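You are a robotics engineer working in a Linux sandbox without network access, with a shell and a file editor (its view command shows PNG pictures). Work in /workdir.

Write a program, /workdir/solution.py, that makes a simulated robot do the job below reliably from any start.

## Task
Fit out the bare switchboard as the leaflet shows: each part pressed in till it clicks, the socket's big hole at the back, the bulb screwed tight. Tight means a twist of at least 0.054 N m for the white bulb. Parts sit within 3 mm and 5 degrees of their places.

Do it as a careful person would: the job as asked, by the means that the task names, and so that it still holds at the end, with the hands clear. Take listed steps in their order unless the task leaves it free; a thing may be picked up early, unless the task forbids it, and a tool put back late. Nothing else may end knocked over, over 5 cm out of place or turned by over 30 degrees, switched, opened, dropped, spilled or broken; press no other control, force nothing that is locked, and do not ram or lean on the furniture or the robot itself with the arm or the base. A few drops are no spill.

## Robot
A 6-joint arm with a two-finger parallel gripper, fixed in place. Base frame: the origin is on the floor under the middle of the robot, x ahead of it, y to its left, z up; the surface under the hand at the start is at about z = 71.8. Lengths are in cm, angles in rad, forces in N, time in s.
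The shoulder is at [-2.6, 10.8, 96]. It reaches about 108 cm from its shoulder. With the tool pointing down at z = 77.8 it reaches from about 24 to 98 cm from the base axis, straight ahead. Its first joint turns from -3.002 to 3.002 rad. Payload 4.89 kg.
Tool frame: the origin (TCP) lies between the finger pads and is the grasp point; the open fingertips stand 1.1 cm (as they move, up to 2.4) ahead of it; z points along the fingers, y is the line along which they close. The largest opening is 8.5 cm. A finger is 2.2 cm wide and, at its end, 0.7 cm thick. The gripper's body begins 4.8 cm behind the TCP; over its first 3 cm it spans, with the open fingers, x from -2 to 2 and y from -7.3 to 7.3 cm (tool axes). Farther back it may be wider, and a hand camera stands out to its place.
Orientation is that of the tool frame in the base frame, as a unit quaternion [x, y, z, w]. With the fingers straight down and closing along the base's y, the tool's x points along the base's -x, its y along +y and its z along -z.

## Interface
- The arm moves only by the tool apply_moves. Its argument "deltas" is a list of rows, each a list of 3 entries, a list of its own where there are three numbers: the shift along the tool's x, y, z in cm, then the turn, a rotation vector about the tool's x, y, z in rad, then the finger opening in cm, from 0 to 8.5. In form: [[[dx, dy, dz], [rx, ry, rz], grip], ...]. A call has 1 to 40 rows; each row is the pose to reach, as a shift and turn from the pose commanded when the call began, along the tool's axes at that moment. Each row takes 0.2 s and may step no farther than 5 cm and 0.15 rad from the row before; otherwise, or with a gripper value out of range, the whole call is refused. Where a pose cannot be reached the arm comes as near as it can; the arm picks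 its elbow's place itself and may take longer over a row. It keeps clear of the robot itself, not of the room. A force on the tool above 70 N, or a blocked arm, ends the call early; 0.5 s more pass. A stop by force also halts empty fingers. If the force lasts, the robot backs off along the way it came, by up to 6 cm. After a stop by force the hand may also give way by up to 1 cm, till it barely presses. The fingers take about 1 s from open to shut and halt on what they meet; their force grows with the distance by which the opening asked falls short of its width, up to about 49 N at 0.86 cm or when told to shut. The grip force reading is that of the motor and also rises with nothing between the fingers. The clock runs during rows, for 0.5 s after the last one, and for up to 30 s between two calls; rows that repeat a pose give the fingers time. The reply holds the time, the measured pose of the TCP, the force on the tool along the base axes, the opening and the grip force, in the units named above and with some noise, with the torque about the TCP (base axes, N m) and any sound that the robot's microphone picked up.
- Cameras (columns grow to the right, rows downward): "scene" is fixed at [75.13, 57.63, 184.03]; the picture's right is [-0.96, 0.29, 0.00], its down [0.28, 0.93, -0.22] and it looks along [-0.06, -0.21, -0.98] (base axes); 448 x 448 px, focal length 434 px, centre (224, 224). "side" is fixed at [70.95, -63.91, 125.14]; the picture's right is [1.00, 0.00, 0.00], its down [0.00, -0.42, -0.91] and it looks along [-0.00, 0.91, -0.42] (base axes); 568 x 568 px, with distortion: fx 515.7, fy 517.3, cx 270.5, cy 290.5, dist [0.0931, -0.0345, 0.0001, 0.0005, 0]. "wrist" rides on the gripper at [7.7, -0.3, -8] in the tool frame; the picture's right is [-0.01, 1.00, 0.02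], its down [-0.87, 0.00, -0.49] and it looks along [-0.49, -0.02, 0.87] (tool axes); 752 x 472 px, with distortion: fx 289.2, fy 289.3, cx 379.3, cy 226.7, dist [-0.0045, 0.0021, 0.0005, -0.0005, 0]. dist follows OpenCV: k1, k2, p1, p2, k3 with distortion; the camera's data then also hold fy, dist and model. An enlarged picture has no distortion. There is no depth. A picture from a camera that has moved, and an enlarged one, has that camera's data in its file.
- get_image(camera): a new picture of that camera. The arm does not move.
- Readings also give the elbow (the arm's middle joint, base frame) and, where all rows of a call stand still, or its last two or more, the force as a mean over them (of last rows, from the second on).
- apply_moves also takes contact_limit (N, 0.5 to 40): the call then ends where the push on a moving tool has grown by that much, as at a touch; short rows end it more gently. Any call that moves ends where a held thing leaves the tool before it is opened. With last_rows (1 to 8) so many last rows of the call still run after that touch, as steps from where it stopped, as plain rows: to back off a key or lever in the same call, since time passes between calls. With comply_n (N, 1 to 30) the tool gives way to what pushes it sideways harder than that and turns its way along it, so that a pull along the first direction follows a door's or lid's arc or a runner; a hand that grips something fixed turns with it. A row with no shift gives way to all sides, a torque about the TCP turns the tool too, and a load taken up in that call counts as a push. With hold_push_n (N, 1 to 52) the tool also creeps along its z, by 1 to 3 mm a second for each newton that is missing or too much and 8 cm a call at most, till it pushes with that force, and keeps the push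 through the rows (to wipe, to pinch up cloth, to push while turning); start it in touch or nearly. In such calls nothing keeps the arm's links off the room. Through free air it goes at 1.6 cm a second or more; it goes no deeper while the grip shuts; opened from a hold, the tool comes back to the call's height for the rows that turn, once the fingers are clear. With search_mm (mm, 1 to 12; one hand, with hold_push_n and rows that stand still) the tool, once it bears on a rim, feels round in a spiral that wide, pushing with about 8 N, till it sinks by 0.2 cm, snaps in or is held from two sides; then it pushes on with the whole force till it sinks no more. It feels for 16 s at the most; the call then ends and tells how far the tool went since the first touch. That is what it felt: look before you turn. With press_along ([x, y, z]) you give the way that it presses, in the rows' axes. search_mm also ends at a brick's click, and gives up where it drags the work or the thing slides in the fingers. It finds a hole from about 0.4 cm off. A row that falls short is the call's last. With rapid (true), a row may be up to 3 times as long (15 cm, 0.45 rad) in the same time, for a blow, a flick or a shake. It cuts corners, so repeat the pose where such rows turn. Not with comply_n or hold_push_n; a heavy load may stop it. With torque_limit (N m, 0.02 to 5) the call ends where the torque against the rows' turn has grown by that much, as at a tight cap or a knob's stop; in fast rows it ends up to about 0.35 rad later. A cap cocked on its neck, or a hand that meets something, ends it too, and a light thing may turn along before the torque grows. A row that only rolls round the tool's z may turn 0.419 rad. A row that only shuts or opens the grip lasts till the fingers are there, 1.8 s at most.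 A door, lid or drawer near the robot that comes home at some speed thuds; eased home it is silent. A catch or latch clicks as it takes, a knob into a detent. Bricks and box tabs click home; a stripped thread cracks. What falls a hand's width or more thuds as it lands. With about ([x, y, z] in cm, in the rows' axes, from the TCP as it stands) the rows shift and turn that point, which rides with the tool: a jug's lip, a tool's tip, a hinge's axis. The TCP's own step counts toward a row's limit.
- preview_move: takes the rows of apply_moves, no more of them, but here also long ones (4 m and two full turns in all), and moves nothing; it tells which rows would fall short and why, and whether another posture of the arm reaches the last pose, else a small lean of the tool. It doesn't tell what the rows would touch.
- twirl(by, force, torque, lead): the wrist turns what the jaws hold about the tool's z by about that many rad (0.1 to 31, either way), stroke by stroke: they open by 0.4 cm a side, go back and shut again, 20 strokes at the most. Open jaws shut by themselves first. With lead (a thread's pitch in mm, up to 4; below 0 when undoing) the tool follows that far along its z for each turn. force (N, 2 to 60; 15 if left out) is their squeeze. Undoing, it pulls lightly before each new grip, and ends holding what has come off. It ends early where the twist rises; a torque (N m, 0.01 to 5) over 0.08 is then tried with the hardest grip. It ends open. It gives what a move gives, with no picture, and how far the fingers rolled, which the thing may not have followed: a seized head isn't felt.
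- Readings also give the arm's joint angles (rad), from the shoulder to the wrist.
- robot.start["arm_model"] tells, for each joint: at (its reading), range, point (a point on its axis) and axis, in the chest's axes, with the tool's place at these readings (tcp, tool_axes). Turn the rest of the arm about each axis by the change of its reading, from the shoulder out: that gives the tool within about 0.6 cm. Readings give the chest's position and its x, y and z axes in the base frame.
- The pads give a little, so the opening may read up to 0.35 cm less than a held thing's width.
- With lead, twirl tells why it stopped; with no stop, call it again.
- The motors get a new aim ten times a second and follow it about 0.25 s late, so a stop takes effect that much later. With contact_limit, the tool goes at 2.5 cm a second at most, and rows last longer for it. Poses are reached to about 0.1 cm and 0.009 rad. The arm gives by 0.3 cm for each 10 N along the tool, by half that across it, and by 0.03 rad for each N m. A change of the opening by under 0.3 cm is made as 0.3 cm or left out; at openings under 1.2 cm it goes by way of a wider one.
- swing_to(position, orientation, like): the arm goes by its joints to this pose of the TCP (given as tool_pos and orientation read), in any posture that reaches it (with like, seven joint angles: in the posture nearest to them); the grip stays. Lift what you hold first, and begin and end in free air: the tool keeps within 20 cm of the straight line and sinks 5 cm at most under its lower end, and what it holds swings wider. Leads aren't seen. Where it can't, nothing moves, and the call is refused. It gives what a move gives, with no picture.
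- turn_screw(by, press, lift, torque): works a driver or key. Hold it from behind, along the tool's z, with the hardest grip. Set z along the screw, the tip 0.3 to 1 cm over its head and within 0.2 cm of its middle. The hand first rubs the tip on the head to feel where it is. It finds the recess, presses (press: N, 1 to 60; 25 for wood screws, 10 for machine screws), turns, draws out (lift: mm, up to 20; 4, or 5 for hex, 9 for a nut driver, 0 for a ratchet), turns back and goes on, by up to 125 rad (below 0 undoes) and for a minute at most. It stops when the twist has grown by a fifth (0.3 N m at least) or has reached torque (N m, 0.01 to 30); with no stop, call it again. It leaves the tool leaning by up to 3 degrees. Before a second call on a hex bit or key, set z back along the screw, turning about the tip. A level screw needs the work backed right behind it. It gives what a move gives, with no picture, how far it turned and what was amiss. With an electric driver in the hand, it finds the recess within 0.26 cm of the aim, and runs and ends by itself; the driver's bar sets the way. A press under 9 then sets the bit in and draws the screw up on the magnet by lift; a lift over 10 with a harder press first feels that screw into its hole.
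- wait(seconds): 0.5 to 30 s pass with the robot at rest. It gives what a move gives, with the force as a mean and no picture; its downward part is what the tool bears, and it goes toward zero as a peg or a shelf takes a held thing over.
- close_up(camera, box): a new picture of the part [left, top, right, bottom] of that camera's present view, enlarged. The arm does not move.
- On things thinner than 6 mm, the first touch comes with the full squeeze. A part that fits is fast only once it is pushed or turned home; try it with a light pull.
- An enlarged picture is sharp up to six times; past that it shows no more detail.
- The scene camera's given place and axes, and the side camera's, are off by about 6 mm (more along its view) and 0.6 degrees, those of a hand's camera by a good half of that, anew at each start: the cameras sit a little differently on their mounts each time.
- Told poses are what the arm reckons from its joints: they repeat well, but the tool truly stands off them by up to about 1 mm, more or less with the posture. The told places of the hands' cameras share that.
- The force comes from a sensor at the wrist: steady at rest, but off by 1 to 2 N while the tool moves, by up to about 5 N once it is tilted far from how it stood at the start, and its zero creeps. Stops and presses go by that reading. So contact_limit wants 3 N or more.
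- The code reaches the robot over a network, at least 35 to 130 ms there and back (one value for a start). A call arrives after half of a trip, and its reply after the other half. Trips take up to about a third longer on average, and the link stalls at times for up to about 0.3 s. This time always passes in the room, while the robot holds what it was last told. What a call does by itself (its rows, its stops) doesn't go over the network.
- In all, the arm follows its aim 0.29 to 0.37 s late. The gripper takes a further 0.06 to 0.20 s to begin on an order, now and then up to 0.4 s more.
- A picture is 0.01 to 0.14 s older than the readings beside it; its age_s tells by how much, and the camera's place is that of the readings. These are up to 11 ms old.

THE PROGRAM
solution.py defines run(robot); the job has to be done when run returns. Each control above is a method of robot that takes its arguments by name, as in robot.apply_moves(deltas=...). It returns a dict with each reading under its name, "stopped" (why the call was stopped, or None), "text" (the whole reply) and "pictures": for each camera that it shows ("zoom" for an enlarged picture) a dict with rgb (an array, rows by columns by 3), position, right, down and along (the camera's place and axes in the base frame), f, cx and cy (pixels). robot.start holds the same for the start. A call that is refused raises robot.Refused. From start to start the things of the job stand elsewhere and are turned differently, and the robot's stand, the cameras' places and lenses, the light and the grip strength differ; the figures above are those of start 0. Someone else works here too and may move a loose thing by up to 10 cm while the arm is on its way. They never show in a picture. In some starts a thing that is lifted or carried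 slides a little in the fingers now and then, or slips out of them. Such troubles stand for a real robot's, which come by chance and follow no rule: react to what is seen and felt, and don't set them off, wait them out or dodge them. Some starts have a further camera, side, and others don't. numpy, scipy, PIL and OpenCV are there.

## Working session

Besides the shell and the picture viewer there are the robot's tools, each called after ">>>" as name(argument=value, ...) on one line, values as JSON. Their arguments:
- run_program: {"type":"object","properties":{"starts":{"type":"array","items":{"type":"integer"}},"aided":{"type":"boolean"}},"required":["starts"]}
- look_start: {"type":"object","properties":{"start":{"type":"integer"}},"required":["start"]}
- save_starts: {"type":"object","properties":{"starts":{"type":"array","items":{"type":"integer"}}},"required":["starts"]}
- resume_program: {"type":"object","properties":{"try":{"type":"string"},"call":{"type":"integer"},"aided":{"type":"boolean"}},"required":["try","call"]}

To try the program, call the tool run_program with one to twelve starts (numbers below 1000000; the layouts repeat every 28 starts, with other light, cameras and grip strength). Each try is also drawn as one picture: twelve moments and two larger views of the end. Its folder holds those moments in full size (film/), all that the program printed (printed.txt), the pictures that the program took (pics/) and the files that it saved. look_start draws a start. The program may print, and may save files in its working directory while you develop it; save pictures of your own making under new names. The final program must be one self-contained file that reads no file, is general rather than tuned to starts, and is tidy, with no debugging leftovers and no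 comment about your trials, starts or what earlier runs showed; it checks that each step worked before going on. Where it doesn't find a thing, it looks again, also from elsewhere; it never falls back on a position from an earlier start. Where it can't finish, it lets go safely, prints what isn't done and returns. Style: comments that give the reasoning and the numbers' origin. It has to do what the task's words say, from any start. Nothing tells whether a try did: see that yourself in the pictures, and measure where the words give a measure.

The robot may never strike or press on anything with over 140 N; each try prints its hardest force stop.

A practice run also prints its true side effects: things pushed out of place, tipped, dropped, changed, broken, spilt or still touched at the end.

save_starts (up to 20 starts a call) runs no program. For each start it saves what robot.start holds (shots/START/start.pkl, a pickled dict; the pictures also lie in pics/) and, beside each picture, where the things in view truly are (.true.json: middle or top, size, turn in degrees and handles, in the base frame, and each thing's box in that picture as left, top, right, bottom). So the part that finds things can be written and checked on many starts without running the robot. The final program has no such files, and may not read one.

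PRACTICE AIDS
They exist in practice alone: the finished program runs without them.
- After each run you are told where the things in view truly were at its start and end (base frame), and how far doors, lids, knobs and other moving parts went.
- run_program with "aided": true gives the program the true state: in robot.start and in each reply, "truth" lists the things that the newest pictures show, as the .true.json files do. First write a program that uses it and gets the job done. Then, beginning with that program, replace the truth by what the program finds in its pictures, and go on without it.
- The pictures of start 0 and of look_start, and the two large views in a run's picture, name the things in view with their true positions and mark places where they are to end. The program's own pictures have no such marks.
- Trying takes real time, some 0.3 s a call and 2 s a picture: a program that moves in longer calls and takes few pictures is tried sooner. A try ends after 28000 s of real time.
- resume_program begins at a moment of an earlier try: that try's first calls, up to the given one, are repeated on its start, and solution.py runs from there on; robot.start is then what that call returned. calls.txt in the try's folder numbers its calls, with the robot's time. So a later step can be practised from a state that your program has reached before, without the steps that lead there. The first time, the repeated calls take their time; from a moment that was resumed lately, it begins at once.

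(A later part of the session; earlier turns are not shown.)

```bash
cd /workdir; cat src/00_head.py src/20_parts.py src/40_arm.py
```

```text
"""Fit out the switchboard as its leaflet shows.

The board, the tray and the parts are found by fitting solid models of them to the edges in the pictures.
The parts are then fitted in the leaflet's order. Each is measured anew just before it is gripped and again in the
fingers, and is stood up on the tray first if it lies awkwardly. It counts as fitted once its click was heard (for
the bulb: its twist was felt) and two views show it in its seat. What slips out or is moved away is sought again.

Lengths are in cm, angles in rad, forces in N. A pose is a 4 x 4 matrix in the base frame.
"""
import collections
import contextlib
import functools
import itertools

import cv2
import numpy as np
from scipy.optimize import least_squares
from scipy.spatial import ConvexHull
from scipy.spatial.transform import Rotation

# ------------------------------------------------------------------ geometry

X, Y, Z = np.eye(3)
DOWN = np.diag([-1.0, 1.0, -1.0])  # fingers down, closing along y, camera toward the robot
norm = np.linalg.norm


def unit(v):
    return v / np.maximum(norm(v, axis=-1, keepdims=True), 1e-9)


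def turn(vector):
    return cv2.Rodrigues(np.asarray(vector, float))[0]


def turn_vector(matrix):
    return Rotation.from_matrix(matrix[:3, :3]).as_rotvec()


def turn_onto(a, b):
    """The least turn that takes the unit vector a to b."""
    axis = np.cross(a, b)
    angle = np.arctan2(norm(axis), np.dot(a, b))
    if norm(axis) < 1e-6:
        axis = np.cross(a, Y if abs(a[1]) < 0.9 else X)
    return turn(unit(axis) * angle)


def pose(rotation=np.eye(3), place=(0, 0, 0)):
    result = np.eye(4)
    result[:3, :3], result[:3, 3] = rotation, place
    return result


def inverse(T):
    return pose(T[:3, :3].T, -T[:3, :3].T @ T[:3, 3])


def apply(T, points):
    return np.asarray(points, float) @ T[:3, :3].T + T[:3, 3]


def shifted(T, by):
    return pose(T[:3, :3], T[:3, 3] + by)


def turned(T, vector, about):
    R = turn(vector)
    return pose(R, about - R @ about) @ T


def heading(v):
    return np.arctan2(v[1], v[0])


def tilt(T):
    return np.arccos(np.clip(T[2, 2], -1, 1))


def levelled(T, z=None):
    return pose(turn(Z * heading(T[:, 0])), (T[0, 3], T[1, 3], T[2, 3] if z is None else z))


def wrap(angle):
    return (angle + np.pi) % (2 * np.pi) - np.pi


def grid(*axes):
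    return np.array(list(itertools.product(*axes)), float)


# ------------------------------------------------------------------ the parts
# All sizes were measured by fitting these models to close pictures. They hold for a board 26 cm long;
# the whole kit comes larger or smaller by one factor, which is measured on the board at the start.
# A part's frame has its origin in the middle of its foot and z up. The board's frame has its origin in
# the middle of its top, x to the right and y to the back, as in the leaflet's view from above.


def switch_solids(width, rocker_colour):
    return [("dark", box(width - 0.43, 4.17, 0, 1.4)), ("white", box(width, 4.6, 1.4, 2.2)),
            (rocker_colour, rounded(box(width - 1.32, 2.68, 2.2, 2.71), 0.15))]


def adaptor_body():
    corners = [(side * x, y) for side in (1, -1) for x, y in ((0.55, 1.39), (1.11, -1.09))]
    return np.vstack([rod(r, z0, z1, x, y, 16)
                      for x, y in corners for r, z0, z1 in ((0.71, 1.53, 3.46), (0.61, 1.41, 3.58))])


def bulb_glass():
    rings = [circle(2.26 * np.cos(a), 4.99 + 2.26 * np.sin(a), n=16) for a in np.radians(range(-20, 90, 20))]
    return np.vstack([circle(1.2, 1.78, n=16)] + rings)


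PINS = ((0, 1.28, 0.36), (0.95, -0.94, 0.26), (-0.95, -0.94, 0.26))  # x, y, radius; the big one is at the back


def grip(axis, width, z0, z1, length=0.0, y=0.0):
    """Two faces to grip: the closing axis (None: any way across a round part), their distance, middle and size."""
    return axis, width, np.array([0, y, (z0 + z1) / 2]), np.array([length, z1 - z0])


# folds: in how many turns about z the part looks the same (0: round). depth: how far it sinks into its seat.
# press: (closing axis, opening, z) at which the fingertips bear evenly on its top, clear of rockers and shafts.
# blob: the colours that give it away. rests: its axes that usually point up.
# twins: turns (degrees) that hardly show; about z, or for a round part about x.
KINDS = {
    "bulb holder": dict(
        solids=[("dark", rod(1.9, 0, 1.4)), ("white", rod(2.51, 1.4, 2.2)), ("brass", rod(1.56, 2.5, 4.1))],
        marks=[("bore", circle(1.12, 4.1))],
        grips=[grip(None, 3.1, 2.5, 4.1), grip(None, 5.0, 1.4, 2.2)],
        folds=0, depth=1.4, press=(None, 1.9, 4.1), blob=["bright"], rests=[Z]),
    "socket": dict(
        solids=[("dark", box(4.57, 4.57, 0, 1.4)), ("white", box(5, 5, 1.4, 3))],
        marks=[("hole", circle(r + 0.02, 3, x, y, 12)) for x, y, r in PINS],
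        grips=[grip(X, 5.0, 1.4, 3.0, 5.0), grip(Y, 5.0, 1.4, 3.0, 5.0)],
        folds=1, depth=1.4, press=(None, 0, 3.0), blob=["bright"], rests=[Z], twins=(90, 180, 270)),
    "fuse base": dict(
        solids=[("white", box(2.58, 4.78, 0, 1.4)), ("white", box(3, 5.2, 1.4, 2.6))],
        marks=[("hole", oblong(1.05, 0.35, 2.6, 0, y)) for y in (1.4, -1.4)],
        grips=[grip(X, 3.0, 1.4, 2.6, 5.2), grip(Y, 5.2, 1.4, 2.6, 3.0)],
        folds=2, depth=1.4, press=(None, 0, 2.6), blob=["bright"], rests=[Z]),
    "pilot lamp": dict(
        solids=[("dark", np.vstack([circle(0.7, 0), rod(0.8, 0.1, 1.4)])),
                ("orange", np.vstack([rod(1.05, 1.4, 2.5), circle(0.7, 2.9)]))],
        marks=[("crease", circle(0.7, 2.9))],
        grips=[grip(None, 2.1, 1.4, 2.5), grip(Z, 2.9, 0.95, 1.95, 1.0)],
        folds=0, depth=1.4, press=(None, 0, 2.9), blob=["vivid"], rests=[Z, X, -Z]),
    "white switch": dict(
        solids=switch_solids(2.6, "white"), marks=[],
        grips=[grip(X, 2.6, 1.4, 2.2, 4.6), grip(Y, 4.6, 1.4, 2.2, 2.6)],
        folds=2, depth=1.4, press=(Y, 3.6, 2.2), blob=["bright"], rests=[Z]),
    "regulator": dict(
        solids=[("dark", box(4.17, 4.17, 0, 1.4)), ("white", box(4.6, 4.6, 1.4, 2.35)),
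                ("steel", np.vstack([rod(0.3, 2.35, 3.2, n=12), circle(0.2, 3.35, n=12)]))],
        marks=[("hole", circle(0.1, 2.37, x, y, 8)) for x, y, _ in circle(1.86, 0, n=8)],
        grips=[grip(X, 4.6, 1.4, 2.35, 4.6), grip(Y, 4.6, 1.4, 2.35, 4.6)],
        folds=4, depth=1.4, press=(None, 1.4, 2.35), blob=["bright"], rests=[Z]),
    "red switch": dict(
        solids=switch_solids(3.0, "red"), marks=[],
        grips=[grip(X, 3.0, 1.4, 2.2, 4.6), grip(Y, 4.6, 1.4, 2.2, 3.0)],
        folds=2, depth=1.4, press=(Y, 3.6, 2.2), blob=["red", "bright"], rests=[Z]),
    "fuse carrier": dict(
        solids=[("white", box(2.39, 4.79, 1, 1.75)), ("white", rounded(box(0.87, 3.5, 1.75, 2.94), 0.25))]
        + [("brass", box(0.97, 0.28, 0, 1, 0, y)) for y in (1.4, -1.4)], marks=[],
        grips=[grip(X, 1.4, 1.75, 3.0, 3.5), grip(Y, 4.8, 1.0, 1.75, 2.4), grip(Y, 4.0, 1.75, 3.0, 0.9)],
        folds=2, depth=1.0, press=(None, 0, 3.2), blob=["bright"], rests=[Z, X - 0.36 * Z]),
    "knob": dict(
        solids=[("dark", np.vstack([rod(1.4, 0, 1.03), circle(1.32, 1.75), circle(1.2, 1.9)]))],
        marks=[("hole", circle(0.33, 0, n=12)[::-1])],
        grips=[grip(None, 2.78, 0.0, 1.5)],
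        folds=0, depth=0.95, press=(None, 0, 1.9), blob=["dark"], rests=[Z, -Z], twins=(180,)),
    "adaptor": dict(
        solids=[("blue", adaptor_body())] + [("brass", rod(r, 0, 1.41, x, y, 12)) for x, y, r in PINS], marks=[],
        grips=[grip(Y, 3.9, 1.5, 3.45, 1.1, 0.15), grip(X, 3.64, 1.5, 3.45, 0, -1.09)],
        folds=1, depth=1.4, press=(None, 0, 3.58), blob=["blue"], rests=[Z, X, -X, Y], twins=(80, 120, 180, 240, 280)),
    "bulb": dict(
        solids=[("steel", np.vstack([circle(0.88, 0), rod(1.09, 0.2, 1.78)])), ("white", bulb_glass())], marks=[],
        grips=[grip(None, 4.45, 4.95, 5.05), grip(None, 2.18, 0.2, 1.78)],
        folds=0, depth=1.6, press=None, blob=["bright"], rests=[Z, X + 0.25 * Z]),
}
TUMBLED = {0: [X, -Z], 1: [X, -X, Y, -Y, -Z], 2: [X, Y, -Z], 4: [X, -Z]}  # other rests, by the number of folds
SURE, LIKELY = 0.74, 0.57  # likeness of a part that is beyond doubt, and the least that counts

# The leaflet's steps 2 to 7 in their order: the part, and where its foot ends in the board's frame.
STEPS = [("bulb holder", (-8.5, 3.4, -1.4)), ("socket", (8.5, 3.4, -1.4)),
         ("fuse base", (-2, 3.4, -1.4)), ("pilot lamp", (2.6, 3.4, -1.4)),
         ("white switch", (-10, -4, -1.4)), ("white switch", (-5.2, -4, -1.4)),
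         ("regulator", (1.5, -4, -1.4)), ("red switch", (8.5, -4, -1.4)),
         ("fuse carrier", (-2, 3.4, 0.2)), ("knob", (1.5, -4, 1.0)),
         ("adaptor", (8.5, 3.4, 0.2)), ("bulb", (-8.5, 3.4, 1.18))]
SHORT_CATCH = ("white switch", "red switch", "knob")  # these jump by 1 mm as they click in, the others by 4
GOES_ON = {"fuse carrier": "fuse base", "knob": "regulator", "adaptor": "socket", "bulb": "bulb holder"}

ROUGH_TABLE = 71.8  # as the task tells it, good to about 1 cm; only the first search starts from it
SIZES = (0.94, 1.0, 1.06)  # the kit's sizes that this search tries
BOARD_HEIGHT = 4.0
BOARD_SOLIDS = [("wood", box(26, 16, -3.6, 0))]  # it stands on feet
BOARD_HOLES = [circle(1.93, 0, -8.5, 3.4), oblong(4.64, 4.64, 0, 8.5, 3.4), oblong(2.64, 4.84, 0, -2, 3.4),
               circle(0.82, 0, 2.6, 3.4), oblong(2.24, 4.24, 0, -10, -4), oblong(2.24, 4.24, 0, -5.2, -4),
               oblong(4.24, 4.24, 0, 1.5, -4), oblong(2.64, 4.24, 0, 8.5, -4)]
BOARD_MARKS = [("hole", hole) for hole in BOARD_HOLES] + [
    ("screw", circle(0.317, 0, x, y, 8)) for x, y, _ in oblong(24.4, 14.4, 0)]

# The wooden tray that the parts come on, with a raised rack along its back; its origin is on the table.
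TRAY_TOP = 0.85
TRAY_SOLIDS = [("wood", box(31, 22, 0, TRAY_TOP)), ("wood", box(22, 7, TRAY_TOP, 1.75, 3.7, 7))]
RACK_HOLES = np.array([[x, 7, 0] for x in (-4.3, 3.8, 11.4)])
TRAY_OUTLINES = [oblong(31, 22, 0), oblong(22, 7, 0, 3.7, 7)]

# The leaflet is a card that leans back over a foot plate; its origin is the middle of its lower edge.
LEAFLET_CARD = np.array([[x, y + back, z] for x in (-20, 20) for y, z in ((0, 0), (12.8, 27.2)) for back in (0, 0.15)])
LEAFLET_BULK = np.vstack([LEAFLET_CARD * [1.02, 1, 1.01] - 0.4 * Y,
                          oblong(40, 13, 0, 0, 6.5), oblong(26, 18.4, 0, 0, 9.2)])
LEAFLET_FOOT = box(40, 18.4, 0, 0.3, 0, 9.2)

# ------------------------------------------------------------------ the hand's shape

PAD_WIDTH, PAD_THICKNESS, PAD_LENGTH = 2.2, 0.75, 3.75
WIDE_OPEN = 8.5


def tip_reach(opening):
    """How far the fingertips stand ahead of the TCP: each pad swings on a link 5.75 cm long."""
    return np.sqrt(5.75 ** 2 - (opening / 2 - 0.57) ** 2) - 3.32


def hand_boxes(opening):
    """Boxes (low corner, high corner) round the hand in the tool frame, read off side views of it.
    The first four are the fingers."""
    y, tip = opening / 2, tip_reach(opening)
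    paired = [(1.1, y, y + PAD_THICKNESS, tip - PAD_LENGTH, tip), (0.75, y + 0.7, y + 1.4, tip - 4.3, tip - 0.55),
              (1.45, y + 0.1, y + 1.8, tip - 5.3, tip - 3.7), (1.95, y, y + 3.4, -6, tip - 4.3),
              (1.95, 0, 7.3, -10, -4.8), (1.3, y + 1.5, min(7.5, y + 4.8), -5, tip - 5.5)]
    boxes = [[(-x, *ends[:1], z0), (x, *ends[1:], z1)]
             for x, y0, y1, z0, z1 in paired for ends in ((y0, y1), (-y1, -y0))]
    return np.array(boxes + [[(-3.9, -3.9, -29), (3.9, 3.9, -10)], [(-5.5, -1.5, -12.2), (-3, 1.5, -8.1)],
                             [(3, -2.1, -12.8), (10.2, 2.1, -7.4)]])


@functools.lru_cache(None)
def hand_points(opening):
    """Points all over the fingers, and points all over the rest of the hand."""
    def skin(low, high, spacing):
        points = grid(*[np.linspace(a, b, int((b - a) / spacing) + 2) for a, b in zip(low, high)])
        return points[((points == low) | (points == high)).any(1)]
    boxes = hand_boxes(opening)
    return np.vstack([skin(*b, 0.4) for b in boxes[:4]]), np.vstack([skin(*b, 1.3) for b in boxes[4:]])


# ------------------------------------------------------------------ the arm


class Arm:
    """Absolute moves on top of the robot's relative rows, and the kinematics of its elbow-up posture."""

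    ROW_SHIFT, ROW_TURN = 4.5, 0.135  # a row may step 5 cm and 0.15 rad

    def __init__(self, robot):
        self.robot, self.state, self.opening = robot, robot.start, WIDE_OPEN
        self.aim, self.zero, self.clicks = self.pose, np.zeros(3), 0
        self.pops = []  # where the hand was when a part was heard to come out of its catch
        model = robot.start["arm_model"]
        point, axis = np.array(model["point"]), np.array(model["axis"])
        self.base = point[0] + robot.start["chest position"]
        self.limits = np.array(model["range"]) + [0.06, -0.06]
        self.limits[1, 0] = -0.2  # leaning back any farther, the upper arm can meet the mast on the stand
        self.limits[2] = 0  # the readings list a joint that this arm lacks
        self.upper, self.fore = (norm(np.cross(point[i + 1] - point[i], axis[1])) for i in (2, 3))
        self.aside = (point[5] - point[0]) @ axis[1]
        self.wrist = abs((point[6] - point[5]) @ axis[5])
        self.hand = (model["tcp"] - point[5]) @ axis[6]

    @property
    def pose(self):
        return pose(Rotation.from_quat(self.state["orientation"]).as_matrix(), self.state["tool_pos"])

    @property
    def width(self):
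        return self.state["grip_width"]

    @property
    def force(self):
        return np.array(self.state.get("mean force", self.state["contact_force"])) - self.zero

    def tare(self):
        """The force's zero creeps, and changes with the tool's tilt; call this at rest in free air."""
        self.zero = self.zero + self.force

    def joints(self, T):
        """The joint angles for a tool pose, or for the nearest one if it lies too far."""
        wrist = T[:3, 3] - self.hand * T[:3, 2] - self.base
        pan = heading(wrist) - np.arcsin(min(1, self.aside / norm(wrist[:2])))
        out, side = np.array([np.cos(pan), np.sin(pan), 0]), np.array([-np.sin(pan), np.cos(pan), 0])
        link = unit(np.cross(T[:3, 2], side))
        far, up = (wrist - self.wrist * link) @ out, (wrist - self.wrist * link)[2]
        cosine = (far ** 2 + up ** 2 - self.upper ** 2 - self.fore ** 2) / (2 * self.upper * self.fore)
        bend = np.arccos(np.clip(cosine, -1, 1))
        lift = np.arctan2(far, up) - np.arctan2(self.fore * np.sin(bend), self.upper + self.fore * np.cos(bend))
        return np.array([pan, lift, 0, bend, lift + bend + np.arctan2(link[2], link @ out),
                         np.arccos(np.clip(T[:3, 2] @ side, -1, 1)), np.arctan2(link @ T[:3, 1], -link @ T[:3, 0])])

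    def reaches(self, T, least_bend=0.3, leeway=0.0):
        """Whether the arm can work at a tool pose. An elbow bent by less than 0.3 rad gains under 1 cm of reach and
        follows poorly; with the hand near the wrist's own axis, small turns of the tool need large ones of joints."""
        q, (low, high) = self.joints(T), self.limits.T
        return (((low - leeway <= q) & (q <= high + leeway)).all()
                and q[3] > least_bend and np.sin(q[5]) > 0.45 - 4 * leeway)

    def passes(self, T):
        """The same with some leeway, so that a pose at the very limit can always be left again."""
        return self.reaches(T, 0.15, 0.04)

    def orientation(self, q):
        out, side = np.array([np.cos(q[0]), np.sin(q[0]), 0]), np.array([-np.sin(q[0]), np.cos(q[0]), 0])
        rise = q[4] - q[1] - q[3]
        link = np.cos(rise) * out + np.sin(rise) * Z
        z = np.cross(side, link) * np.sin(q[5]) + side * np.cos(q[5])
        return np.column_stack([-link, np.cross(link, z), z]) @ turn(Z * q[6])

    def links(self, T):
        """Points along the axes of the wrist and the forearm, which are all within 6 cm of their axes."""
        q = self.joints(T)
        out, side = np.array([np.cos(q[0]), np.sin(q[0]), 0]), np.array([-np.sin(q[0]), np.cos(q[0]), 0])
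        third = T[:3, 3] - self.hand * T[:3, 2]
        second = third - self.wrist * unit(np.cross(T[:3, 2], side))
        first = second - self.aside * side
        elbow = self.base + self.upper * (np.sin(q[1]) * out + np.cos(q[1]) * Z)
        return np.vstack([np.linspace(a, b, n)
                          for a, b, n in ((third, second, 3), (second, first, 4), (first, elbow, 8))])

    def line(self, A, B, step=ROW_SHIFT):
        """Rows from A to B: the TCP goes straight, and the tool turns the way that its joints allow."""
        qa, qb = self.joints(A), self.joints(B)
        turns = [self.orientation(q) for q in np.linspace(qa, qb, 9)]
        angle = 8 * max(norm(turn_vector(a.T @ b)) for a, b in zip(turns, turns[1:]))
        n = int(max(norm(B[:3, 3] - A[:3, 3]) / step, angle / self.ROW_TURN)) + 1
        return [pose(self.orientation(qa + (qb - qa) * t), A[:3, 3] + (B - A)[:3, 3] * t)
                for t in np.arange(1, n) / n] + [B]

    def call(self, name, **arguments):
        self.state = getattr(self.robot, name)(**arguments)
        if "out of reach" in self.state["text"] and not self.state["stopped"]:
            self.state["stopped"] = "out of reach"
        self.aim = self.pose
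        sounds = " ".join(line for line in self.state["text"].splitlines() if line.startswith("heard"))
        if "snap" in sounds or "click" in sounds:
            self.clicks += 1
            self.pops = [place for place in self.pops if norm((place - self.aim[:3, 3])[:2]) > 3.5]
        if "pop" in sounds:
            self.pops.append(self.aim[:3, 3])
        if sounds: note("   ", sounds, self.state["time"])  # DEV
        return self.state

    def follow(self, poses, **options):
        """Go through the poses. Returns why the robot stopped, or None."""
        for i in range(0, len(poses), 22):  # 22 rows turn by less than pi, so their rotation vectors stay smooth
            start, goal = self.aim, poses[i:i + 22][-1]
            steps = [inverse(start) @ T for T in poses[i:i + 22]]
            rows = [[T[:3, 3].round(4).tolist(), turn_vector(T).round(5).tolist(), self.opening] for T in steps]
            if self.call("apply_moves", deltas=rows, **options)["stopped"] or "hold_push_n" in options:
                break
            # Rows count from the pose last commanded, which is not told. Unloaded, the tool stays within a
            # millimetre of it, so the measured pose slowly corrects the one reckoned here.
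            off = np.r_[turn_vector(self.pose @ inverse(goal)), (self.pose - goal)[:3, 3]]
            share = 0 if norm(self.force) > 4 else 1 if norm(off[3:]) > 0.25 or norm(off[:3]) > 0.025 else 0.2
            self.aim = shifted(turned(goal, share * off[:3], goal[:3, 3]), share * off[3:])
        return self.state["stopped"]

    def move(self, T, step=ROW_SHIFT, **options):
        return self.follow(self.line(self.aim, T, step), **options)

    def stay(self, rows=2, **options):
        return self.follow([self.aim] * rows, **options)

    def jaws(self, opening):
        self.opening = float(np.clip(opening, 0, WIDE_OPEN))
        self.stay()

    def rise(self, height, step=2.0):
        """Go straight up; at full stretch, come a little nearer to the robot on the way."""
        inward = unit((self.base - self.aim[:3, 3]) * [1, 1, 0])
        goals = [shifted(self.aim, height * Z + back * inward) for back in (0, 0.3, 0.6, 1.2, 2.5)]
        return self.move(next((T for T in goals if self.joints(T)[3] > 0.15), goals[-1]), step)

    def push(self, force, relieve=False, **options):
        """Press straight down, whichever way the tool leans. Under that load the arm also bends sideways and
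        jams the part; to relieve that, the tool gives way by the 0.15 mm that each newton across it stands for."""
        if tilt(self.aim) < np.pi - 0.05:
            options["press_along"] = (-self.aim[2, :3]).round(4).tolist()
        return self.follow([shifted(self.aim, relieve * self.force * [0.015, 0.015, 0])] * 5,
                           hold_push_n=force, **options)

    def ease(self):
        """Take the load off after a push: the arm is wound up by 1 cm for each 20 N."""
        for _ in range(5):
            if abs(self.force[2]) < 2.5:
                break
            self.follow([shifted(self.aim, Z * self.force[2] / 24)] * 3)
        self.aim = self.pose
```

```bash
cd /workdir && sed -n 1,340p src/70_job.py
```

```text
# ------------------------------------------------------------------ the job


class Job(Bench):
    """The handling of the parts."""

    # Push fits take 5 to 45 N. The push is raised only till the click, and each step relieves the sideways load.
    PUSHES = (20, 28, 32, 36, 40, 45, 52)
    TWIST = 0.075  # N m: well over the 0.054 asked for, and under the 0.08 from which twirl grips its hardest
    HEAVY = 2.7  # N: no part weighs over 1.5, while raising the tray's edge takes 4
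    THREAD = 0.4  # how far over its seat the bulb meets the thread
    SEAT_LEAN, REST_LEAN = 3.5, 1.0  # cost for each rad that the tool leans when it fits a part, or sets it down

    def __init__(self, robot):
        super().__init__(robot)
        self.last_seen = None  # where the part that is to be fitted next was last
        self.fast = False  # whether that part was heard to click in or, if it is the bulb, felt to be tight
        self.doubts = set()  # the STEPS whose parts look seated without that proof
        self.slid = np.zeros(3)  # how far the robot itself has moved the board

    # ---- where parts go

    def seats(self, part):
        """The Targets at which the part looks the same in its seat. Pushed 6 mm in, it stays there by itself."""
        turns = part.kind["folds"] or 24
        home = self.board @ pose(place=np.multiply(STEPS[len(self.fitted)][1], self.scale))
        slack = 0 if part.name == "bulb" else part.kind["depth"] * self.scale - 0.6
        return [Target(home @ pose(turn(Z * 2 * np.pi * i / turns)), 0, slack) for i in range(turns)]

    def nearest_seat(self, part):
        seat = min((target.pose for target in self.seats(part)), key=lambda T: norm(T[:3, 0] - part.pose[:3, 0]))
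        if part.kind["folds"] == 0:
            return pose(turn_onto(part.pose[:3, 2], Z) @ part.pose[:3, :3], seat[:3, 3])
        return seat

    def free_spots(self, part, ground):
        """(place, cost) of the freest spots on the tray. A hand that leans far has more room beside an edge,
        so two of those follow at a higher cost, unless the part can roll."""
        spots = apply(self.tray, grid(np.arange(-14, 14.1, 1), np.arange(-9.8, 10, 0.7), [TRAY_TOP]) * self.scale)
        gaps = ground.gaps(spots[:, None, None] + [circle(radius, 0) for radius in np.arange(0, 6.1, 0.5)],
                           ground.exact)
        free, flat = (np.cumprod(good.all(2), 1).sum(1) * 0.5 - 0.5 for good in (gaps > -0.1, abs(gaps) < 0.1))
        too_far = np.maximum(0, norm((spots - self.arm.base)[:, :2], axis=1) - 72)  # for the hand to lean every way
        worth = free + 0.7 * np.minimum(flat, 4) - 0.1 * too_far
        at_edge = worth + 8 * gaps[:, 8].clip(0).mean(1)
        chosen = []
        for order, count, extra in ((worth, 5, 0), (at_edge, 2 * bool(part.kind["folds"]), 0.3)):
            group = []
            for i in np.argsort(-order):
                if (flat[i] >= 2 and free[i] > 0.8 * part.shape.radius
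                        and all(norm(spots[i] - spot) > 4.5 for spot, _ in group)):
                    group.append((spots[i], extra + 0.2 * (worth.max() - worth[i])))
            chosen += group[:count]
        return chosen

    def rests(self, part, ground, ups, slack=0.15):
        """Targets on the tray with one of these axes up. A lying part had best have its foot away from the robot."""
        targets = []
        for (spot, cost), up, yaw in itertools.product(self.free_spots(part, ground), ups,
                                                       np.radians(range(0, 360, 15))):
            R = self.tray[:3, :3] @ turn(Z * yaw) @ turn_onto(up, Z)
            T = pose(R, spot - np.r_[(R @ part.shape.middle)[:2], (part.shape.corners @ R[2]).min()])
            corners = apply(T, part.shape.corners)
            feet = corners[corners[:, 2] < spot[2] + 0.05]
            if ground.gaps(feet[:, None] + circle(0.4, 0, n=4), ground.exact).max() < 0.2:
                targets.append(Target(T, 0.8 + cost + (0 if up is Z else 5 + 2 * R[:, 2] @ -self.inward(spot)), slack))
        return targets

    # ---- gripping and letting go

    def holding(self):
        return self.arm.width > 0.6 and self.arm.state["grasp_force"] > 4

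    def require_hold(self):
        if not self.holding():
            raise Trouble(f"the {self.held.name} has slipped out of the fingers")

    def last_look(self, part, view, rise=0.02):
        """The part as the hand sees it from just above; someone may have moved it while the arm was on its way."""
        others = obstacles(other for other in self.loose if other is not part) + [(self.assembly, self.board)]
        seen = part.refit([view], (0.3, 0.15, 0.1), others, slack=(0.01, 0.01, 0.03, 0.15, 0.15, rise))
        note("    last look", seen.score, seen.middle - part.middle)
        if seen.score < 0.35:
            raise Trouble(f"the {part.name} is no longer where it was")
        return seen

    def take_hold(self, part, plan):
        arm, grasp, part.pose = self.arm, plan.grasp, plan.frame
        arm.opening = WIDE_OPEN
        self.travel(shifted(part.pose @ grasp.pose, 4 * Z))
        seen = self.last_look(part, self.zoom(part.middle, 4.5))
        T = seen.pose @ grasp.pose
        arm.opening = plan.opening
        arm.follow([shifted(T, 4 * Z)] * 3)
        if arm.move(T, 0.5, contact_limit=5) and arm.pose[2, 3] - T[2, 3] > 0.3:
            self.felt += [apply(arm.pose, (0, side * (plan.opening / 2 + PAD_THICKNESS), tip_reach(plan.opening)))
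                          for side in (1, -1)]
            raise Trouble(f"the hand met something over the {part.name}")
        # Parts are carried with a light grip of about 16 N: one that slips then merely drops, whereas the hardest
        # grip shoots it out like a pip. The round glass sinks deeper into the pads, and gets about 25 N.
        for squeeze in (0.55,) if part.name == "bulb" else (0.25, 0.55):
            arm.jaws(grasp.width - squeeze)
            if arm.state["grasp_force"] > 11:
                break
        note("    grip", grasp.width, arm.width, arm.state["grasp_force"], arm.force)
        if not self.holding() or abs(arm.width - grasp.width) > 0.45:
            arm.jaws(plan.opening)
            raise Trouble(f"the fingers did not close on the {part.name} as they should")
        self.held = seen.at(shifted(inverse(grasp.pose), (inverse(arm.pose) @ T)[:3, 3] * [1, 0, 1]))
        self.fast, self.felt = False, []
        self.loose.remove(part)
        self.picked.append(part.middle)

    def tighten(self):
        """Grip hardest, so that the part doesn't slide under a push. Only the bulb is spared that."""
        self.arm.jaws(self.arm.opening if self.held.name == "bulb" else 0)

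    def pick(self, part, plan):
        self.take_hold(part, plan)
        arm, start = self.arm, self.arm.aim
        arm.rise(1.6, 0.5)
        if self.laden(start):
            arm.move(start, 0.3)
            return self.pry()
        arm.rise(2.4, 1.0)
        self.require_hold()

    def laden(self, tared):
        """Whether more than a part hangs on the hand. The sensor errs along the way that the tool's z has swung
        since the pose at which it was tared, so only the force across that way counts."""
        swing = self.arm.aim[:3, 2] - tared[:3, 2]
        up = Z if norm(swing) < 0.1 else unit(Z - unit(swing) * unit(swing)[2])
        if self.arm.force @ up < 1 - self.HEAVY:
            self.arm.stay(3)  # in motion, the reading is off by 1 to 2 N
        note("    weight", self.arm.force @ up)
        return self.arm.force @ up < -self.HEAVY

    def pry(self):
        """Lever a part out that is wedged in the tray. Tipped over its edge toward the tray's middle,
        it presses the tray on the table instead of lifting it."""
        arm, start, ground = self.arm, self.arm.aim, self.ground()
        part = self.held.at(start @ self.held.pose)
        inward = unit((self.tray[:3, 3] - part.middle) * [1, 1, 0])
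        if abs(start[:3, 1] @ inward) < 0.6:  # about the closing axis, it might merely turn between the pads
            plan = Planner(arm, ground, closing=inward).plan(part, self.seats(part), self.SEAT_LEAN)
            if plan:
                return self.pick(self.let_go(), plan)
        ways = [unit(side * axis * [1, 1, 0]) for axis in part.pose[:3, :3].T for side in (1, -1) if abs(axis[2]) < 0.7]
        way = max(ways, key=lambda way: way @ inward)
        corners, hand = apply(part.pose, part.shape.corners), np.vstack(hand_points(round(arm.width, 1)))
        gaps = ground.gaps(corners, ground.exact)
        pivot = max(corners[gaps < max(0, gaps.min()) + 0.35], key=lambda corner: corner @ way)
        # A pin 1 cm long is out after about 0.9 rad. Aiming 4 mm low, the arm bears down with about 8 N meanwhile.
        arc = [shifted(turned(start, np.cross(Z, way) * angle, pivot), -Z * min(0.4, 2 * angle))
               for angle in np.linspace(0, 1, 44)]
        clear = itertools.takewhile(
            lambda T: arm.passes(T) and ground.gaps(apply(T, hand), ground.tight).min() > -0.5, arc)
        self.tighten()
        arm.follow(list(clear), contact_limit=25)
        note("    pried", lean(arm.pose), arm.force, arm.width, arm.state["stopped"])
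        self.require_hold()
        tipped = arm.aim
        arm.rise(1.5, 0.5)
        if self.laden(start):
            arm.move(tipped, 0.3)
            arm.move(start, 0.2, contact_limit=20)  # let go under strain, it would spring away
            self.let_go()
            raise Trouble(f"the {part.name} is stuck")
        arm.rise(5, 1.0)
        self.locate_tray()
        self.require_hold()

    def measure_held(self):
        """See how the part sits in the fingers. It can slide along the pads and turn about the closing axis."""
        self.require_hold()
        held = self.held
        view = self.eyes.zoom(apply(self.arm.pose, held.middle), held.shape.radius + 0.8)
        view.dull_ground = held.name != "fuse carrier"  # that one is seen against its base, which may be brighter
        tool, fine = self.eyes.tool(view), part_shape(held.name, self.scale, 0.1)
        colours = colour_share(fine, tool @ held.pose, [view])

        def fit(guess, slack):
            T = fit_pose(held.shape, tool @ guess, [view], (0.4, 0.25, 0.15, 0.08, 0.05),
                         slack=slack, axes=tool[:3, :3])
            part = held.at(inverse(tool) @ T)
            # Of fits that the edges bear out equally, the likeliest loses no colour and asks for the least sliding.
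            part.score = (edge_share(held.shape, T, [view], 0.05, least=1.5 * held.shape.radius)
                          - 2 * max(0, colours - colour_share(fine, T, [view]))
                          - 0.1 * norm(part.middle - held.middle)
                          - 0.3 * norm(turn_vector(part.pose @ inverse(held.pose))))
            return part

        # One view hardly tells pitch and distance, so these are kept as they were unless the part has plainly slid.
        best = fit(held.pose, (0.01, 0.01, 0.02, 0.08, 0.1, 0.06))
        first = best.score  # DEV
        if best.score < 0.6 or norm((best.middle - held.middle)[::2]) > 0.13:
            down = -unit(tool[2, :3] * [1, 0, 1])
            slid = ranked([fit(shifted(held.pose, far * down), (0.01, 0.01, 0.02, 0.15, 0.1, 0.15))
                           for far in np.arange(0.2, 2.6, 0.25)]
                          + [fit(shifted(turned(held.pose, Y * pitch, 1.6 * Z), (x, 0, z)),
                                 (0.01, 0.05, 0.02, 0.4, 0.1, 0.4))
                             for x, z, pitch in grid((-0.6, 0, 0.6), (-0.6, 0, 0.6), (-0.3, 0, 0.3))])[0]
            best = slid if slid.score > best.score + (0.1 if best.score < 0.6 else -0.02) else best
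        if best.score < 0.5:  # held by its very edge, it can hang askew in any way
            askew = fit(best.pose, (0.2, 0.2, 0.2, 1, 1, 1))
            best = askew if askew.score > best.score + 0.15 else best
        note("    held", first, best.score, best.middle - held.middle, np.degrees(turn_vector(best.pose @ inverse(held.pose))).round(1))
        if best.score > 0.3:
            self.held = best

    def let_go(self):
        """Open just enough, and rise. The part is noted as lying where the hand left it."""
        arm, part = self.arm, self.held.at(self.arm.pose @ self.held.pose)
        arm.ease()
        arm.jaws(arm.width + 0.7)
        self.held, self.last_seen = None, part.middle
        self.loose.append(part)
        arm.rise(2, 0.7)
        arm.rise(3)
        return part

    def set_down(self):
        """Put the held part on the tray, upright if this grip allows, so that it can be gripped anew."""
        self.measure_held()
        ground, hold = self.ground(), inverse(self.held.pose)
        for ups, slack in (([Z] * (self.held.name != "bulb") + flanks(self.held.name), 0.15), ([-hold[:3, 2]], 2.0)):
            targets = self.rests(self.held, ground, ups, slack)
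            _, target = Planner(self.arm, ground).place(hold, self.arm.width, targets, self.REST_LEAN)
            if target:
                break
        else:
            raise Trouble(f"there is no way to set the {self.held.name} down")
        self.travel(shifted(target.pose @ hold, 4 * Z))
        self.measure_held()
        self.arm.move(shifted(target.pose @ inverse(self.held.pose), 0.6 * Z), 0.5, contact_limit=5)
        if not self.arm.state["stopped"]:
            self.arm.move(shifted(self.arm.aim, -1.4 * Z), 0.12, contact_limit=3.5)
        note("    set down", (inverse(target.pose) @ self.arm.pose @ self.held.pose)[:3, 3], np.degrees(tilt(target.pose)), np.degrees(lean(self.arm.pose)))
        self.let_go()

    # ---- fitting

    def push_home(self, height):
        """Push ever harder till the click. height() tells how far the part still stands over its seat."""
        clicks = self.arm.clicks
        for force in self.PUSHES:
            self.arm.push(force, relieve=True)
            note("    push", force, height(), self.arm.force, self.arm.state["stopped"])
            if self.arm.clicks > clicks or self.held and height() < -0.15:  # home, or sliding in the fingers
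                break
        self.arm.ease()

    def insert(self):
        """Bring the held part into its seat, and press it home if the fingers have room to follow it."""
        arm, name, depth = self.arm, self.held.name, self.held.kind["depth"] * self.scale
        self.measure_held()
        hold = inverse(self.held.pose)
        for berth in (0.75, 0.45):  # the part never sits in the fingers quite as planned
            ground = self.ground(berth=berth)
            _, target = Planner(arm, ground).place(hold, arm.width, self.seats(self.held), self.SEAT_LEAN)
            if target:
                break
        else:
            return self.set_down()
        seat = inverse(self.board) @ target.pose
        self.travel(shifted(target.pose @ hold, 4 * Z))

        def aim():
            """Part and board are measured from one posture, so the errors of the arm and the mount cancel."""
            self.measure_held()
            self.require_board()
            return self.board @ seat @ inverse(self.held.pose)

        def height():
            return arm.pose[2, 3] - home[2, 3]

        rim = depth - 0.6 * (name == "bulb")  # the top-heavy bulb stands only once its cap is 6 mm in
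        for spiral in (3, 4, 6):  # mm
            home = aim()
            if arm.move(shifted(home, (depth + 0.3) * Z), 0.5, contact_limit=5):
                raise Trouble(f"the {name} met something on its way to the seat")
            self.tighten()
            arm.tare()
            arm.move(shifted(home, (arm.aim - arm.pose)[:3, 3] * [0.5, 0.5, 0]), 0.2, contact_limit=5)
            self.require_hold()
            note("    touch", height(), (arm.pose - home)[:2, 3], np.degrees(lean(home)))
            # On the rim it hardly yields to a push; where it only binds in the hole, it sinks on with each newton.
            # The two must be told apart, since a search from within the hole drags the board along.
            touch = height()
            entered = min(rim, max(depth - 0.3, touch - 0.12))
            if height() > entered:
                arm.push(9)
                note("    light push", height())
            if entered < height() < touch - 0.03:
                arm.push(15)
                note("    firmer push", height())
            if height() > entered:
                arm.push(10, search_mm=spiral)
                entered = min(rim, max(depth - 0.3, touch - 0.2))
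                note("    search", height(), (arm.pose - home)[:2, 3], arm.state["stopped"])
            self.require_hold()
            if height() < entered:
                break
            arm.ease()
            arm.rise(1.5, 0.7)
            arm.stay()
        else:
            raise Trouble(f"the {name} does not enter its seat")
        short = -ground.hand_gap(home, arm.width)
        if name == "bulb":
            if height() > self.THREAD + 0.25:
                arm.push(6)
        elif short < 0.1:
            self.push_home(height)
        else:
            arm.push(12)
        return self.let_go()

    def push_by_grip(self, part):
        """Grip a part that stands in its seat anew, so high up that the fingers can follow it, and push it home.
        As it clicks in, the wound-up arm shoots after it: a grip cushions that blow, while fingertips do not."""
        planner, seat = Planner(self.arm, self.ground(part), margin=0.12), self.nearest_seat(part)
        plans = [plan for frame in frames(part.at(seat))
                 for plan in planner.plans(part, [frame], [Target(frame, 0, 0)], self.SEAT_LEAN, 8)]
        if not plans:
            return part
        plan = min(plans, key=lambda plan: plan.cost)
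        self.take_hold(part, plan._replace(frame=shifted(plan.frame, Z * (part.pose - seat)[2, 3])))
        self.tighten()
        self.push_home(lambda: (self.arm.pose @ self.held.pose - seat)[2, 3])
        return self.let_go()

    def over_seat(self, part, seat, z, opening, axis=None, leans=(0,), sweep=(0,)):
        """Go over a part that stands in its seat. Returns the tool pose with the fingertips at z of the seated part."""
        planner = Planner(self.arm, self.ground(part))
        yaws = np.radians(range(0, 360, 15)) if axis is None else heading(axis) + np.array([-0.5, 0.5]) * np.pi
        tools = [seat @ pose(turn(Z * yaw) @ DOWN @ turn(Y * angle), z * Z) @ pose(place=-tip_reach(opening) * Z)
                 for yaw in yaws for angle in leans]

        def cost(T):
```

```bash
cd /workdir && sed -n 340,660p src/70_job.py
```

```text
        def cost(T):
            blocked = sum(planner.ground.hand_gap(T @ pose(turn(Z * roll)), opening) < -0.2 for roll in sweep)
            return planner.strain(T) + 3 * lean(T) + 10 * blocked

        T = min(tools, key=cost)
        if cost(T) >= 10 * (len(sweep) // 2 + 1):
            raise Trouble(f"the hand can't get at the {part.name} in its seat")
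        on_board = inverse(self.board) @ T
        self.arm.opening = opening
        self.travel(shifted(T, 4 * Z))
        self.arm.stay()
        self.last_look(part, self.require_board(), rise=0.3)
        return self.board @ on_board

    def press(self, part, seat):
        """Press a part that stands in its seat home with the fingertips."""
        arm, (axis, opening, z) = self.arm, part.kind["press"]
        home = self.over_seat(part, seat, z * self.scale, opening * self.scale, axis, leans=(0, 0.15, -0.15))
        arm.move(shifted(home, 2 * Z), 0.5, contact_limit=5)
        arm.move(home, 0.25, contact_limit=5)
        self.push_home(lambda: arm.pose[2, 3] - home[2, 3])
        note("    pressed", arm.opening, arm.width)
        if opening:  # the push folds the pads inward by 2 mm each; pinching a rocker, they would pull the part out
            arm.jaws(arm.opening + 1)
        arm.rise(1, 0.5)
        arm.rise(3)
        arm.jaws(5)

    def press_popped(self):
        """Press each fitted part in again that was heard to come out of its catch. The topmost one takes any
        under it along, and the one that is being fitted gets pressed anyway."""
        count, covered = len(self.fitted), [GOES_ON.get(part.name) for part in self.fitted] + ["bulb"]
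        steps = [i for i, (name, _) in enumerate(STEPS[:count + 1]) if name not in covered]
        for _ in range(3):
            if self.arm.pops:
                place, clicks = self.arm.pops[0], self.arm.clicks
                step = min(reversed(steps), key=lambda i: round(norm((self.on_board(STEPS[i][1]) - place)[:2]), 1))
                if step < count:
                    part = self.fitted[step].at(self.board @ self.fitted[step].pose)
                    self.press(part, part.pose)
                    self.doubts = self.doubts - {step} if self.arm.clicks > clicks else self.doubts | {step}
                self.arm.pops = [other for other in self.arm.pops if other is not place]

    def screw(self, part):
        """Screw in the bulb that stands in its holder. True once it stays put against the twist asked for."""
        arm, (_, width, middle, _) = self.arm, part.kind["grips"][0]
        opening = width * self.scale + 1.8
        z = (middle[2] - 1.1) * self.scale
        home = self.over_seat(part, self.nearest_seat(part), z, opening, sweep=np.arange(-2, 2.1, 0.5))
        if arm.move(shifted(home, self.THREAD * Z), 0.5, contact_limit=5):
            raise Trouble("the hand met something over the bulb")
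        tight = False
        for _ in range(6):
            reply = arm.call("twirl", by=10, force=20, torque=self.TWIST, lead=2.5)
            note("    twirl", reply["stopped"], reply["fingers rolled"], (arm.pose - home)[:3, 3])
            tight = "torque asked" in (reply["stopped"] or "") and reply["fingers rolled"] < 0.15
            if tight:
                break
        arm.jaws(opening)
        arm.rise(5.5, 1.0)
        return tight

    def seated(self, part):
        """Whether two fresh views show the part in its seat, to within 2 mm and 3 degrees. A part that is fast
        can't be short of its seat, so there the views, which may err by 3 mm in height, get twice the leeway."""
        seat = inverse(self.board) @ self.nearest_seat(part)
        self.arm.opening = WIDE_OPEN
        views = [self.look(part.middle, 7, side) for side in (0.35, -0.35)]
        if not self.check_board(*views):
            self.locate_board()
            views = [self.look(apply(self.board @ seat, part.shape.middle), 7, side) for side in (0.35, -0.35)]
        others = [(self.assembly, self.board)]
        guesses = [part.at(shifted(self.board @ seat, up * Z)) for up in (0, 0.4, 0.8)]
        seen = ranked([guess.refit(views, (0.3, 0.15, 0.1), others, slack=(0.01, 0.01, 0.05, 1, 1, 1))
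                       for guess in guesses])[0]
        off = inverse(self.board @ seat) @ seen.pose
        note("    seated", seen.score, off[:3, 3], turn_vector(off))
        part.pose = seen.pose
        misfit = max(norm(apply(off, part.shape.middle) - part.shape.middle) / 0.22, tilt(off) / 0.05)
        return seen.score > 0.3 and misfit < (2 if self.fast else 1)

    # ---- moving the board

    def slide_board(self, way):
        """Slide the board by the wall between two empty front holes, or else by a part fitted there."""
        arm, planner = self.arm, Planner(self.arm, self.ground())
        if len(self.fitted) < 6:
            width, wall = 3.46 * self.scale, np.multiply((-2.35, -4, -1.1), self.scale)  # left of the regulator's hole
            tools = [self.board @ pose(turn(Z * yaw) @ DOWN @ turn(Y * angle), wall) @ pose(place=-tip_reach(width) * Z)
                     for yaw in (np.pi / 2, -np.pi / 2) for angle in (0, 0.2, -0.2, 0.4, -0.4)]
            handles = [(2 * lean(T), T, width) for T in tools]
        else:
            part = self.fitted[5:7][-1]
            tools = [(self.board @ part.pose @ grasp.pose, grasp)
                     for grasp in grasps(part.name, self.scale) if lean(grasp.pose) < 0.7]
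            handles = [(2 * lean(T) + grasp.cost, T, grasp.width)
                       for T, grasp in tools if planner.ground.hand_gap(T, grasp.width + 0.8) > 0.1]
        cost, T, width = min(((cost + planner.strain(T) + planner.strain(shifted(T, way)), T, width)
                              for cost, T, width in handles),
                             key=lambda item: item[0], default=(np.inf, None, 0))
        if cost == np.inf:
            raise NoWay("the switchboard can't be gripped")
        handle = inverse(self.board) @ T
        arm.opening = width + 0.8
        self.travel(shifted(T, 4 * Z))
        self.require_board()
        if arm.move(self.board @ handle, 0.5, contact_limit=5):
            raise Trouble("the hand met something over the switchboard")
        arm.jaws(0)
        start = arm.pose[:3, 3]
        arm.move(shifted(arm.aim, way), 0.4, contact_limit=25)
        note("    slid", way, arm.pose[:3, 3] - start, arm.force, arm.state["stopped"])
        arm.follow([shifted(arm.aim, (arm.pose - arm.aim)[:3, 3])] * 2)  # let the arm unwind before the fingers open
        moved = (arm.pose[:3, 3] - start) * [1, 1, 0]
        self.board, self.slid = shifted(self.board, moved), self.slid + moved
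        arm.jaws(width + 0.8)
        arm.rise(5, 1.0)
        self.locate_board()

    def bring_within_reach(self):
        """The bulb can only be screwed from straight above. If a seat is too far for that, draw the board nearer
        by the shortest way that brushes nothing."""
        tops = self.on_board([(x, y, 12.5 if name == "bulb" else 8) for name, (x, y, _) in STEPS[len(self.fitted):]])

        def within(way, bend):
            return all(self.arm.reaches(pose(DOWN, top + way), bend) for top in tops)

        if within(0, 0.29):
            return
        ground, ways = self.ground(with_board=False), []
        rim = self.on_board([point for point, _, _ in along_outline(oblong(26.6, 16.6, 0.2 - BOARD_HEIGHT), 0.5)])
        for angle in np.radians(range(-50, 51, 10)):
            direction = turn(Z * angle) @ self.inward(self.board[:3, 3])
            way = next((direction * far for far in np.arange(1, 22, 0.5) if within(direction * far, 0.38)), None)
            if way is not None:
                brushed = sum((ground.gaps(rim + way * share, ground.tight) < 0).sum() for share in (0.33, 0.67, 1))
                ways.append((norm(way) + 0.3 * brushed, way))
        if not ways:
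            raise Trouble("the switchboard is out of reach")
        self.slide_board(min(ways, key=lambda item: item[0])[1])

    # ---- the steps

    def make_room(self, part):
        """No grasp is free: set the nearest neighbour aside that can be gripped. False if there is none."""
        for other in sorted(self.loose, key=lambda other: norm(other.middle - part.middle))[1:4]:
            ground = self.ground(other)
            targets = [target for target in self.rests(other, ground, [Z] + flanks(other.name))
                       if norm(target.pose[:3, 3] - part.middle) > 9]
            plan = Planner(self.arm, ground).plan(other, targets, self.REST_LEAN)
            if plan and norm(other.middle - part.middle) < 9:
                self.pick(other, plan)
                self.clutter.append(other.middle)  # so that it isn't put back there
                self.set_down()
                self.last_seen = part.middle
                return True
        return False

    def choose(self, part, margin=0.0):
        """(Plan, whether it leads straight to the seat). A part that lies awkwardly is first stood up on the tray."""
        ground = self.ground(part)
        planner = Planner(self.arm, ground, margin)
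        # The bulb's cap finds the wide bore at any lean of the tool, and the bulb doesn't stand safely by itself.
        direct = planner.plan(part, self.seats(part), self.REST_LEAN if part.name == "bulb" else self.SEAT_LEAN)
        if direct and (tilt(part.pose) < 0.6 or part.name == "bulb"):
            return direct, True
        if part.name == "bulb" or tilt(part.pose) < 0.3:
            goals, ups = self.seats(part), flanks(part.name) if part.name == "bulb" else [Z]
        else:
            goals, ups = self.rests(part, ground, [Z]), flanks(part.name)
            detour = planner.plan(part, goals, self.REST_LEAN, direct.cost if direct else 7.5)
            if detour or direct:
                return detour or direct, not detour
        # It can't be brought to any of these goals from where it is: put it first in a place and way from which it can.
        between = [target.pose for target in self.rests(part, ground, ups)]
        onward = Planner(self.arm, ground, margin=0.12).plans(part, between, goals, self.REST_LEAN, 8, within=1.2)
        return planner.plan(part, [Target(plan.frame, plan.cost, 0.15) for plan in onward], self.REST_LEAN, 18), False

    def drive_home(self, part, clicks):
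        """Screw or press a part in, unless it has clicked since the count of clicks given. Returns the part."""
        arm = self.arm
        if part.name == "bulb":
            self.fast = self.screw(part)
            return part
        if arm.clicks == clicks and not self.fast and part.name not in SHORT_CATCH:
            part = self.push_by_grip(part)
        if arm.clicks == clicks:
            self.press(part, self.nearest_seat(part))
        self.fast = (self.fast or arm.clicks > clicks) and not arm.pops
        return part

    def make_fast(self, part, clicks):
        """Finish and check a part that stands in its seat; clicks is their count from before it was put there.
        One that looks seated but gave no proof of being fast is tried a second time."""
        step = len(self.fitted)
        if not (self.fast and self.seated(part)):  # a mishap may have cut short no more than the check
            part = self.drive_home(part, clicks)
            if not self.seated(part):
                raise Trouble(f"the {part.name} is not home yet")
        if self.fast:
            self.doubts.discard(step)
        elif step not in self.doubts:
            self.doubts.add(step)
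            raise Trouble(f"the {part.name} may not be fast yet")
        self.loose.remove(part)
        self.fitted.append(part.at(inverse(self.board) @ self.nearest_seat(part)))

    def advance(self, name):
        """Take the next part one move nearer to being fitted. True once it is."""
        clicks = self.arm.clicks
        if self.held:
            part = self.insert() if self.held.name == name else self.set_down()
        else:
            self.press_popped()
            self.bring_within_reach()
            clicks = self.arm.clicks
            self.arm.opening = WIDE_OPEN
            part = self.find(name, self.last_seen)
            self.last_seen, off = part.middle, inverse(self.nearest_seat(part)) @ part.pose
            if (norm(off[:2, 3]) > 0.4 or off[2, 3] > part.kind["depth"] * self.scale - 0.15
                    or norm(turn_vector(off)) > 0.2):  # it does not stand in its seat yet
                plan, direct = self.choose(part)
                if plan is None and (self.clutter or self.felt):  # both are guesses, and the hand feels its way
                    self.clutter, self.felt = [], []
                    plan, direct = self.choose(part)
                if plan is None and self.make_room(part):
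                    return False
                for margin in (-0.2, -0.4):  # hemmed in by fitted parts: the fingertips go as deep as these let them
                    if plan is None:
                        plan, direct = self.choose(part, margin)
                if plan is None:
                    raise Trouble(f"there is no way to grip the {name}")
                note("    plan", direct, plan.cost, np.degrees([lean(part.pose @ plan.grasp.pose), lean(plan.target.pose @ plan.grasp.pose)]), plan.grasp.width, plan.opening)
                self.pick(part, plan)
                part = self.insert() if direct else self.set_down()
        if part:
            self.make_fast(part, clicks)
        return part is not None

    def recover(self, keep):
        """Get clear after a mishap and take stock. A part still in the fingers is kept there or set down."""
        arm = self.arm
        arm.stay()
        if self.held and not self.holding():
            self.held, self.last_seen = None, arm.pose[:3, 3]
        if abs(arm.force[2]) > 8:
            arm.ease()
        arm.rise(max(0.5, self.table + 16 - arm.pose[2, 3]), 1.5)
        self.locate_board()
        if self.held and not keep:
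            self.set_down()

    def fit_next(self):
        name, troubles = self.wanted()[0], 0
        self.last_seen, self.fast = self.tray[:3, 3], False
        note("==", name, self.arm.state["time"], time.process_time())
        mishap = False
        for _ in range(14):
            try:
                if mishap:
                    self.recover(keep=troubles % 3 > 0)
                mishap = False
                if self.advance(name):
                    return
            except Lost:
                raise
            except (Trouble, self.arm.robot.Refused) as trouble:
                print(f"Trying again: {trouble}.")
                mishap, troubles = True, troubles + 1
        raise Trouble(f"the {name} could not be fitted")

    def put_board_back(self):
        """Slide the board back to where it stood, or as nearly as the arm reaches."""
        for share in (1, 1, 0.85, 0.7, 0.55):
            try:
                if norm(self.slid) > 2.5:
                    with contextlib.suppress(NoWay):
                        self.slide_board(-share * self.slid)
            except Trouble as trouble:
                print(f"Trying again: {trouble}.")
                self.recover(keep=False)

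    def leave(self):
        """End with empty fingers, drawn back from the work."""
        if self.held:
            self.recover(keep=False)
        self.put_board_back()
        self.press_popped()
        self.arm.rise(max(0.5, self.table + 25 - self.arm.pose[2, 3]))
        if self.fitted:
            self.go_to_any([self.post(self.bearing(self.arm.pose[:3, 3]))])

    def undone(self):
        return ([f"the {name} is not fitted" for name in self.wanted()]
                + [f"the {STEPS[i][0]} may not be fast" for i in sorted(self.doubts) if i < len(self.fitted)]
                + ["a part has come out of its catch"] * bool(self.arm.pops))


def run(robot):
    job = Job(robot)
    try:
        job.look_round()
        job.survey()
        while job.wanted():
            job.fit_next()
    except (Trouble, robot.Refused) as trouble:
        print(f"Giving up: {trouble}.")
    try:
        job.leave()
    except (Trouble, robot.Refused) as trouble:
        print(f"Could not tidy up: {trouble}.")
    undone = "; ".join(job.undone())
    print(f"Not done: {undone}." if undone else "Each part has clicked in, and the bulb is tight.")
```

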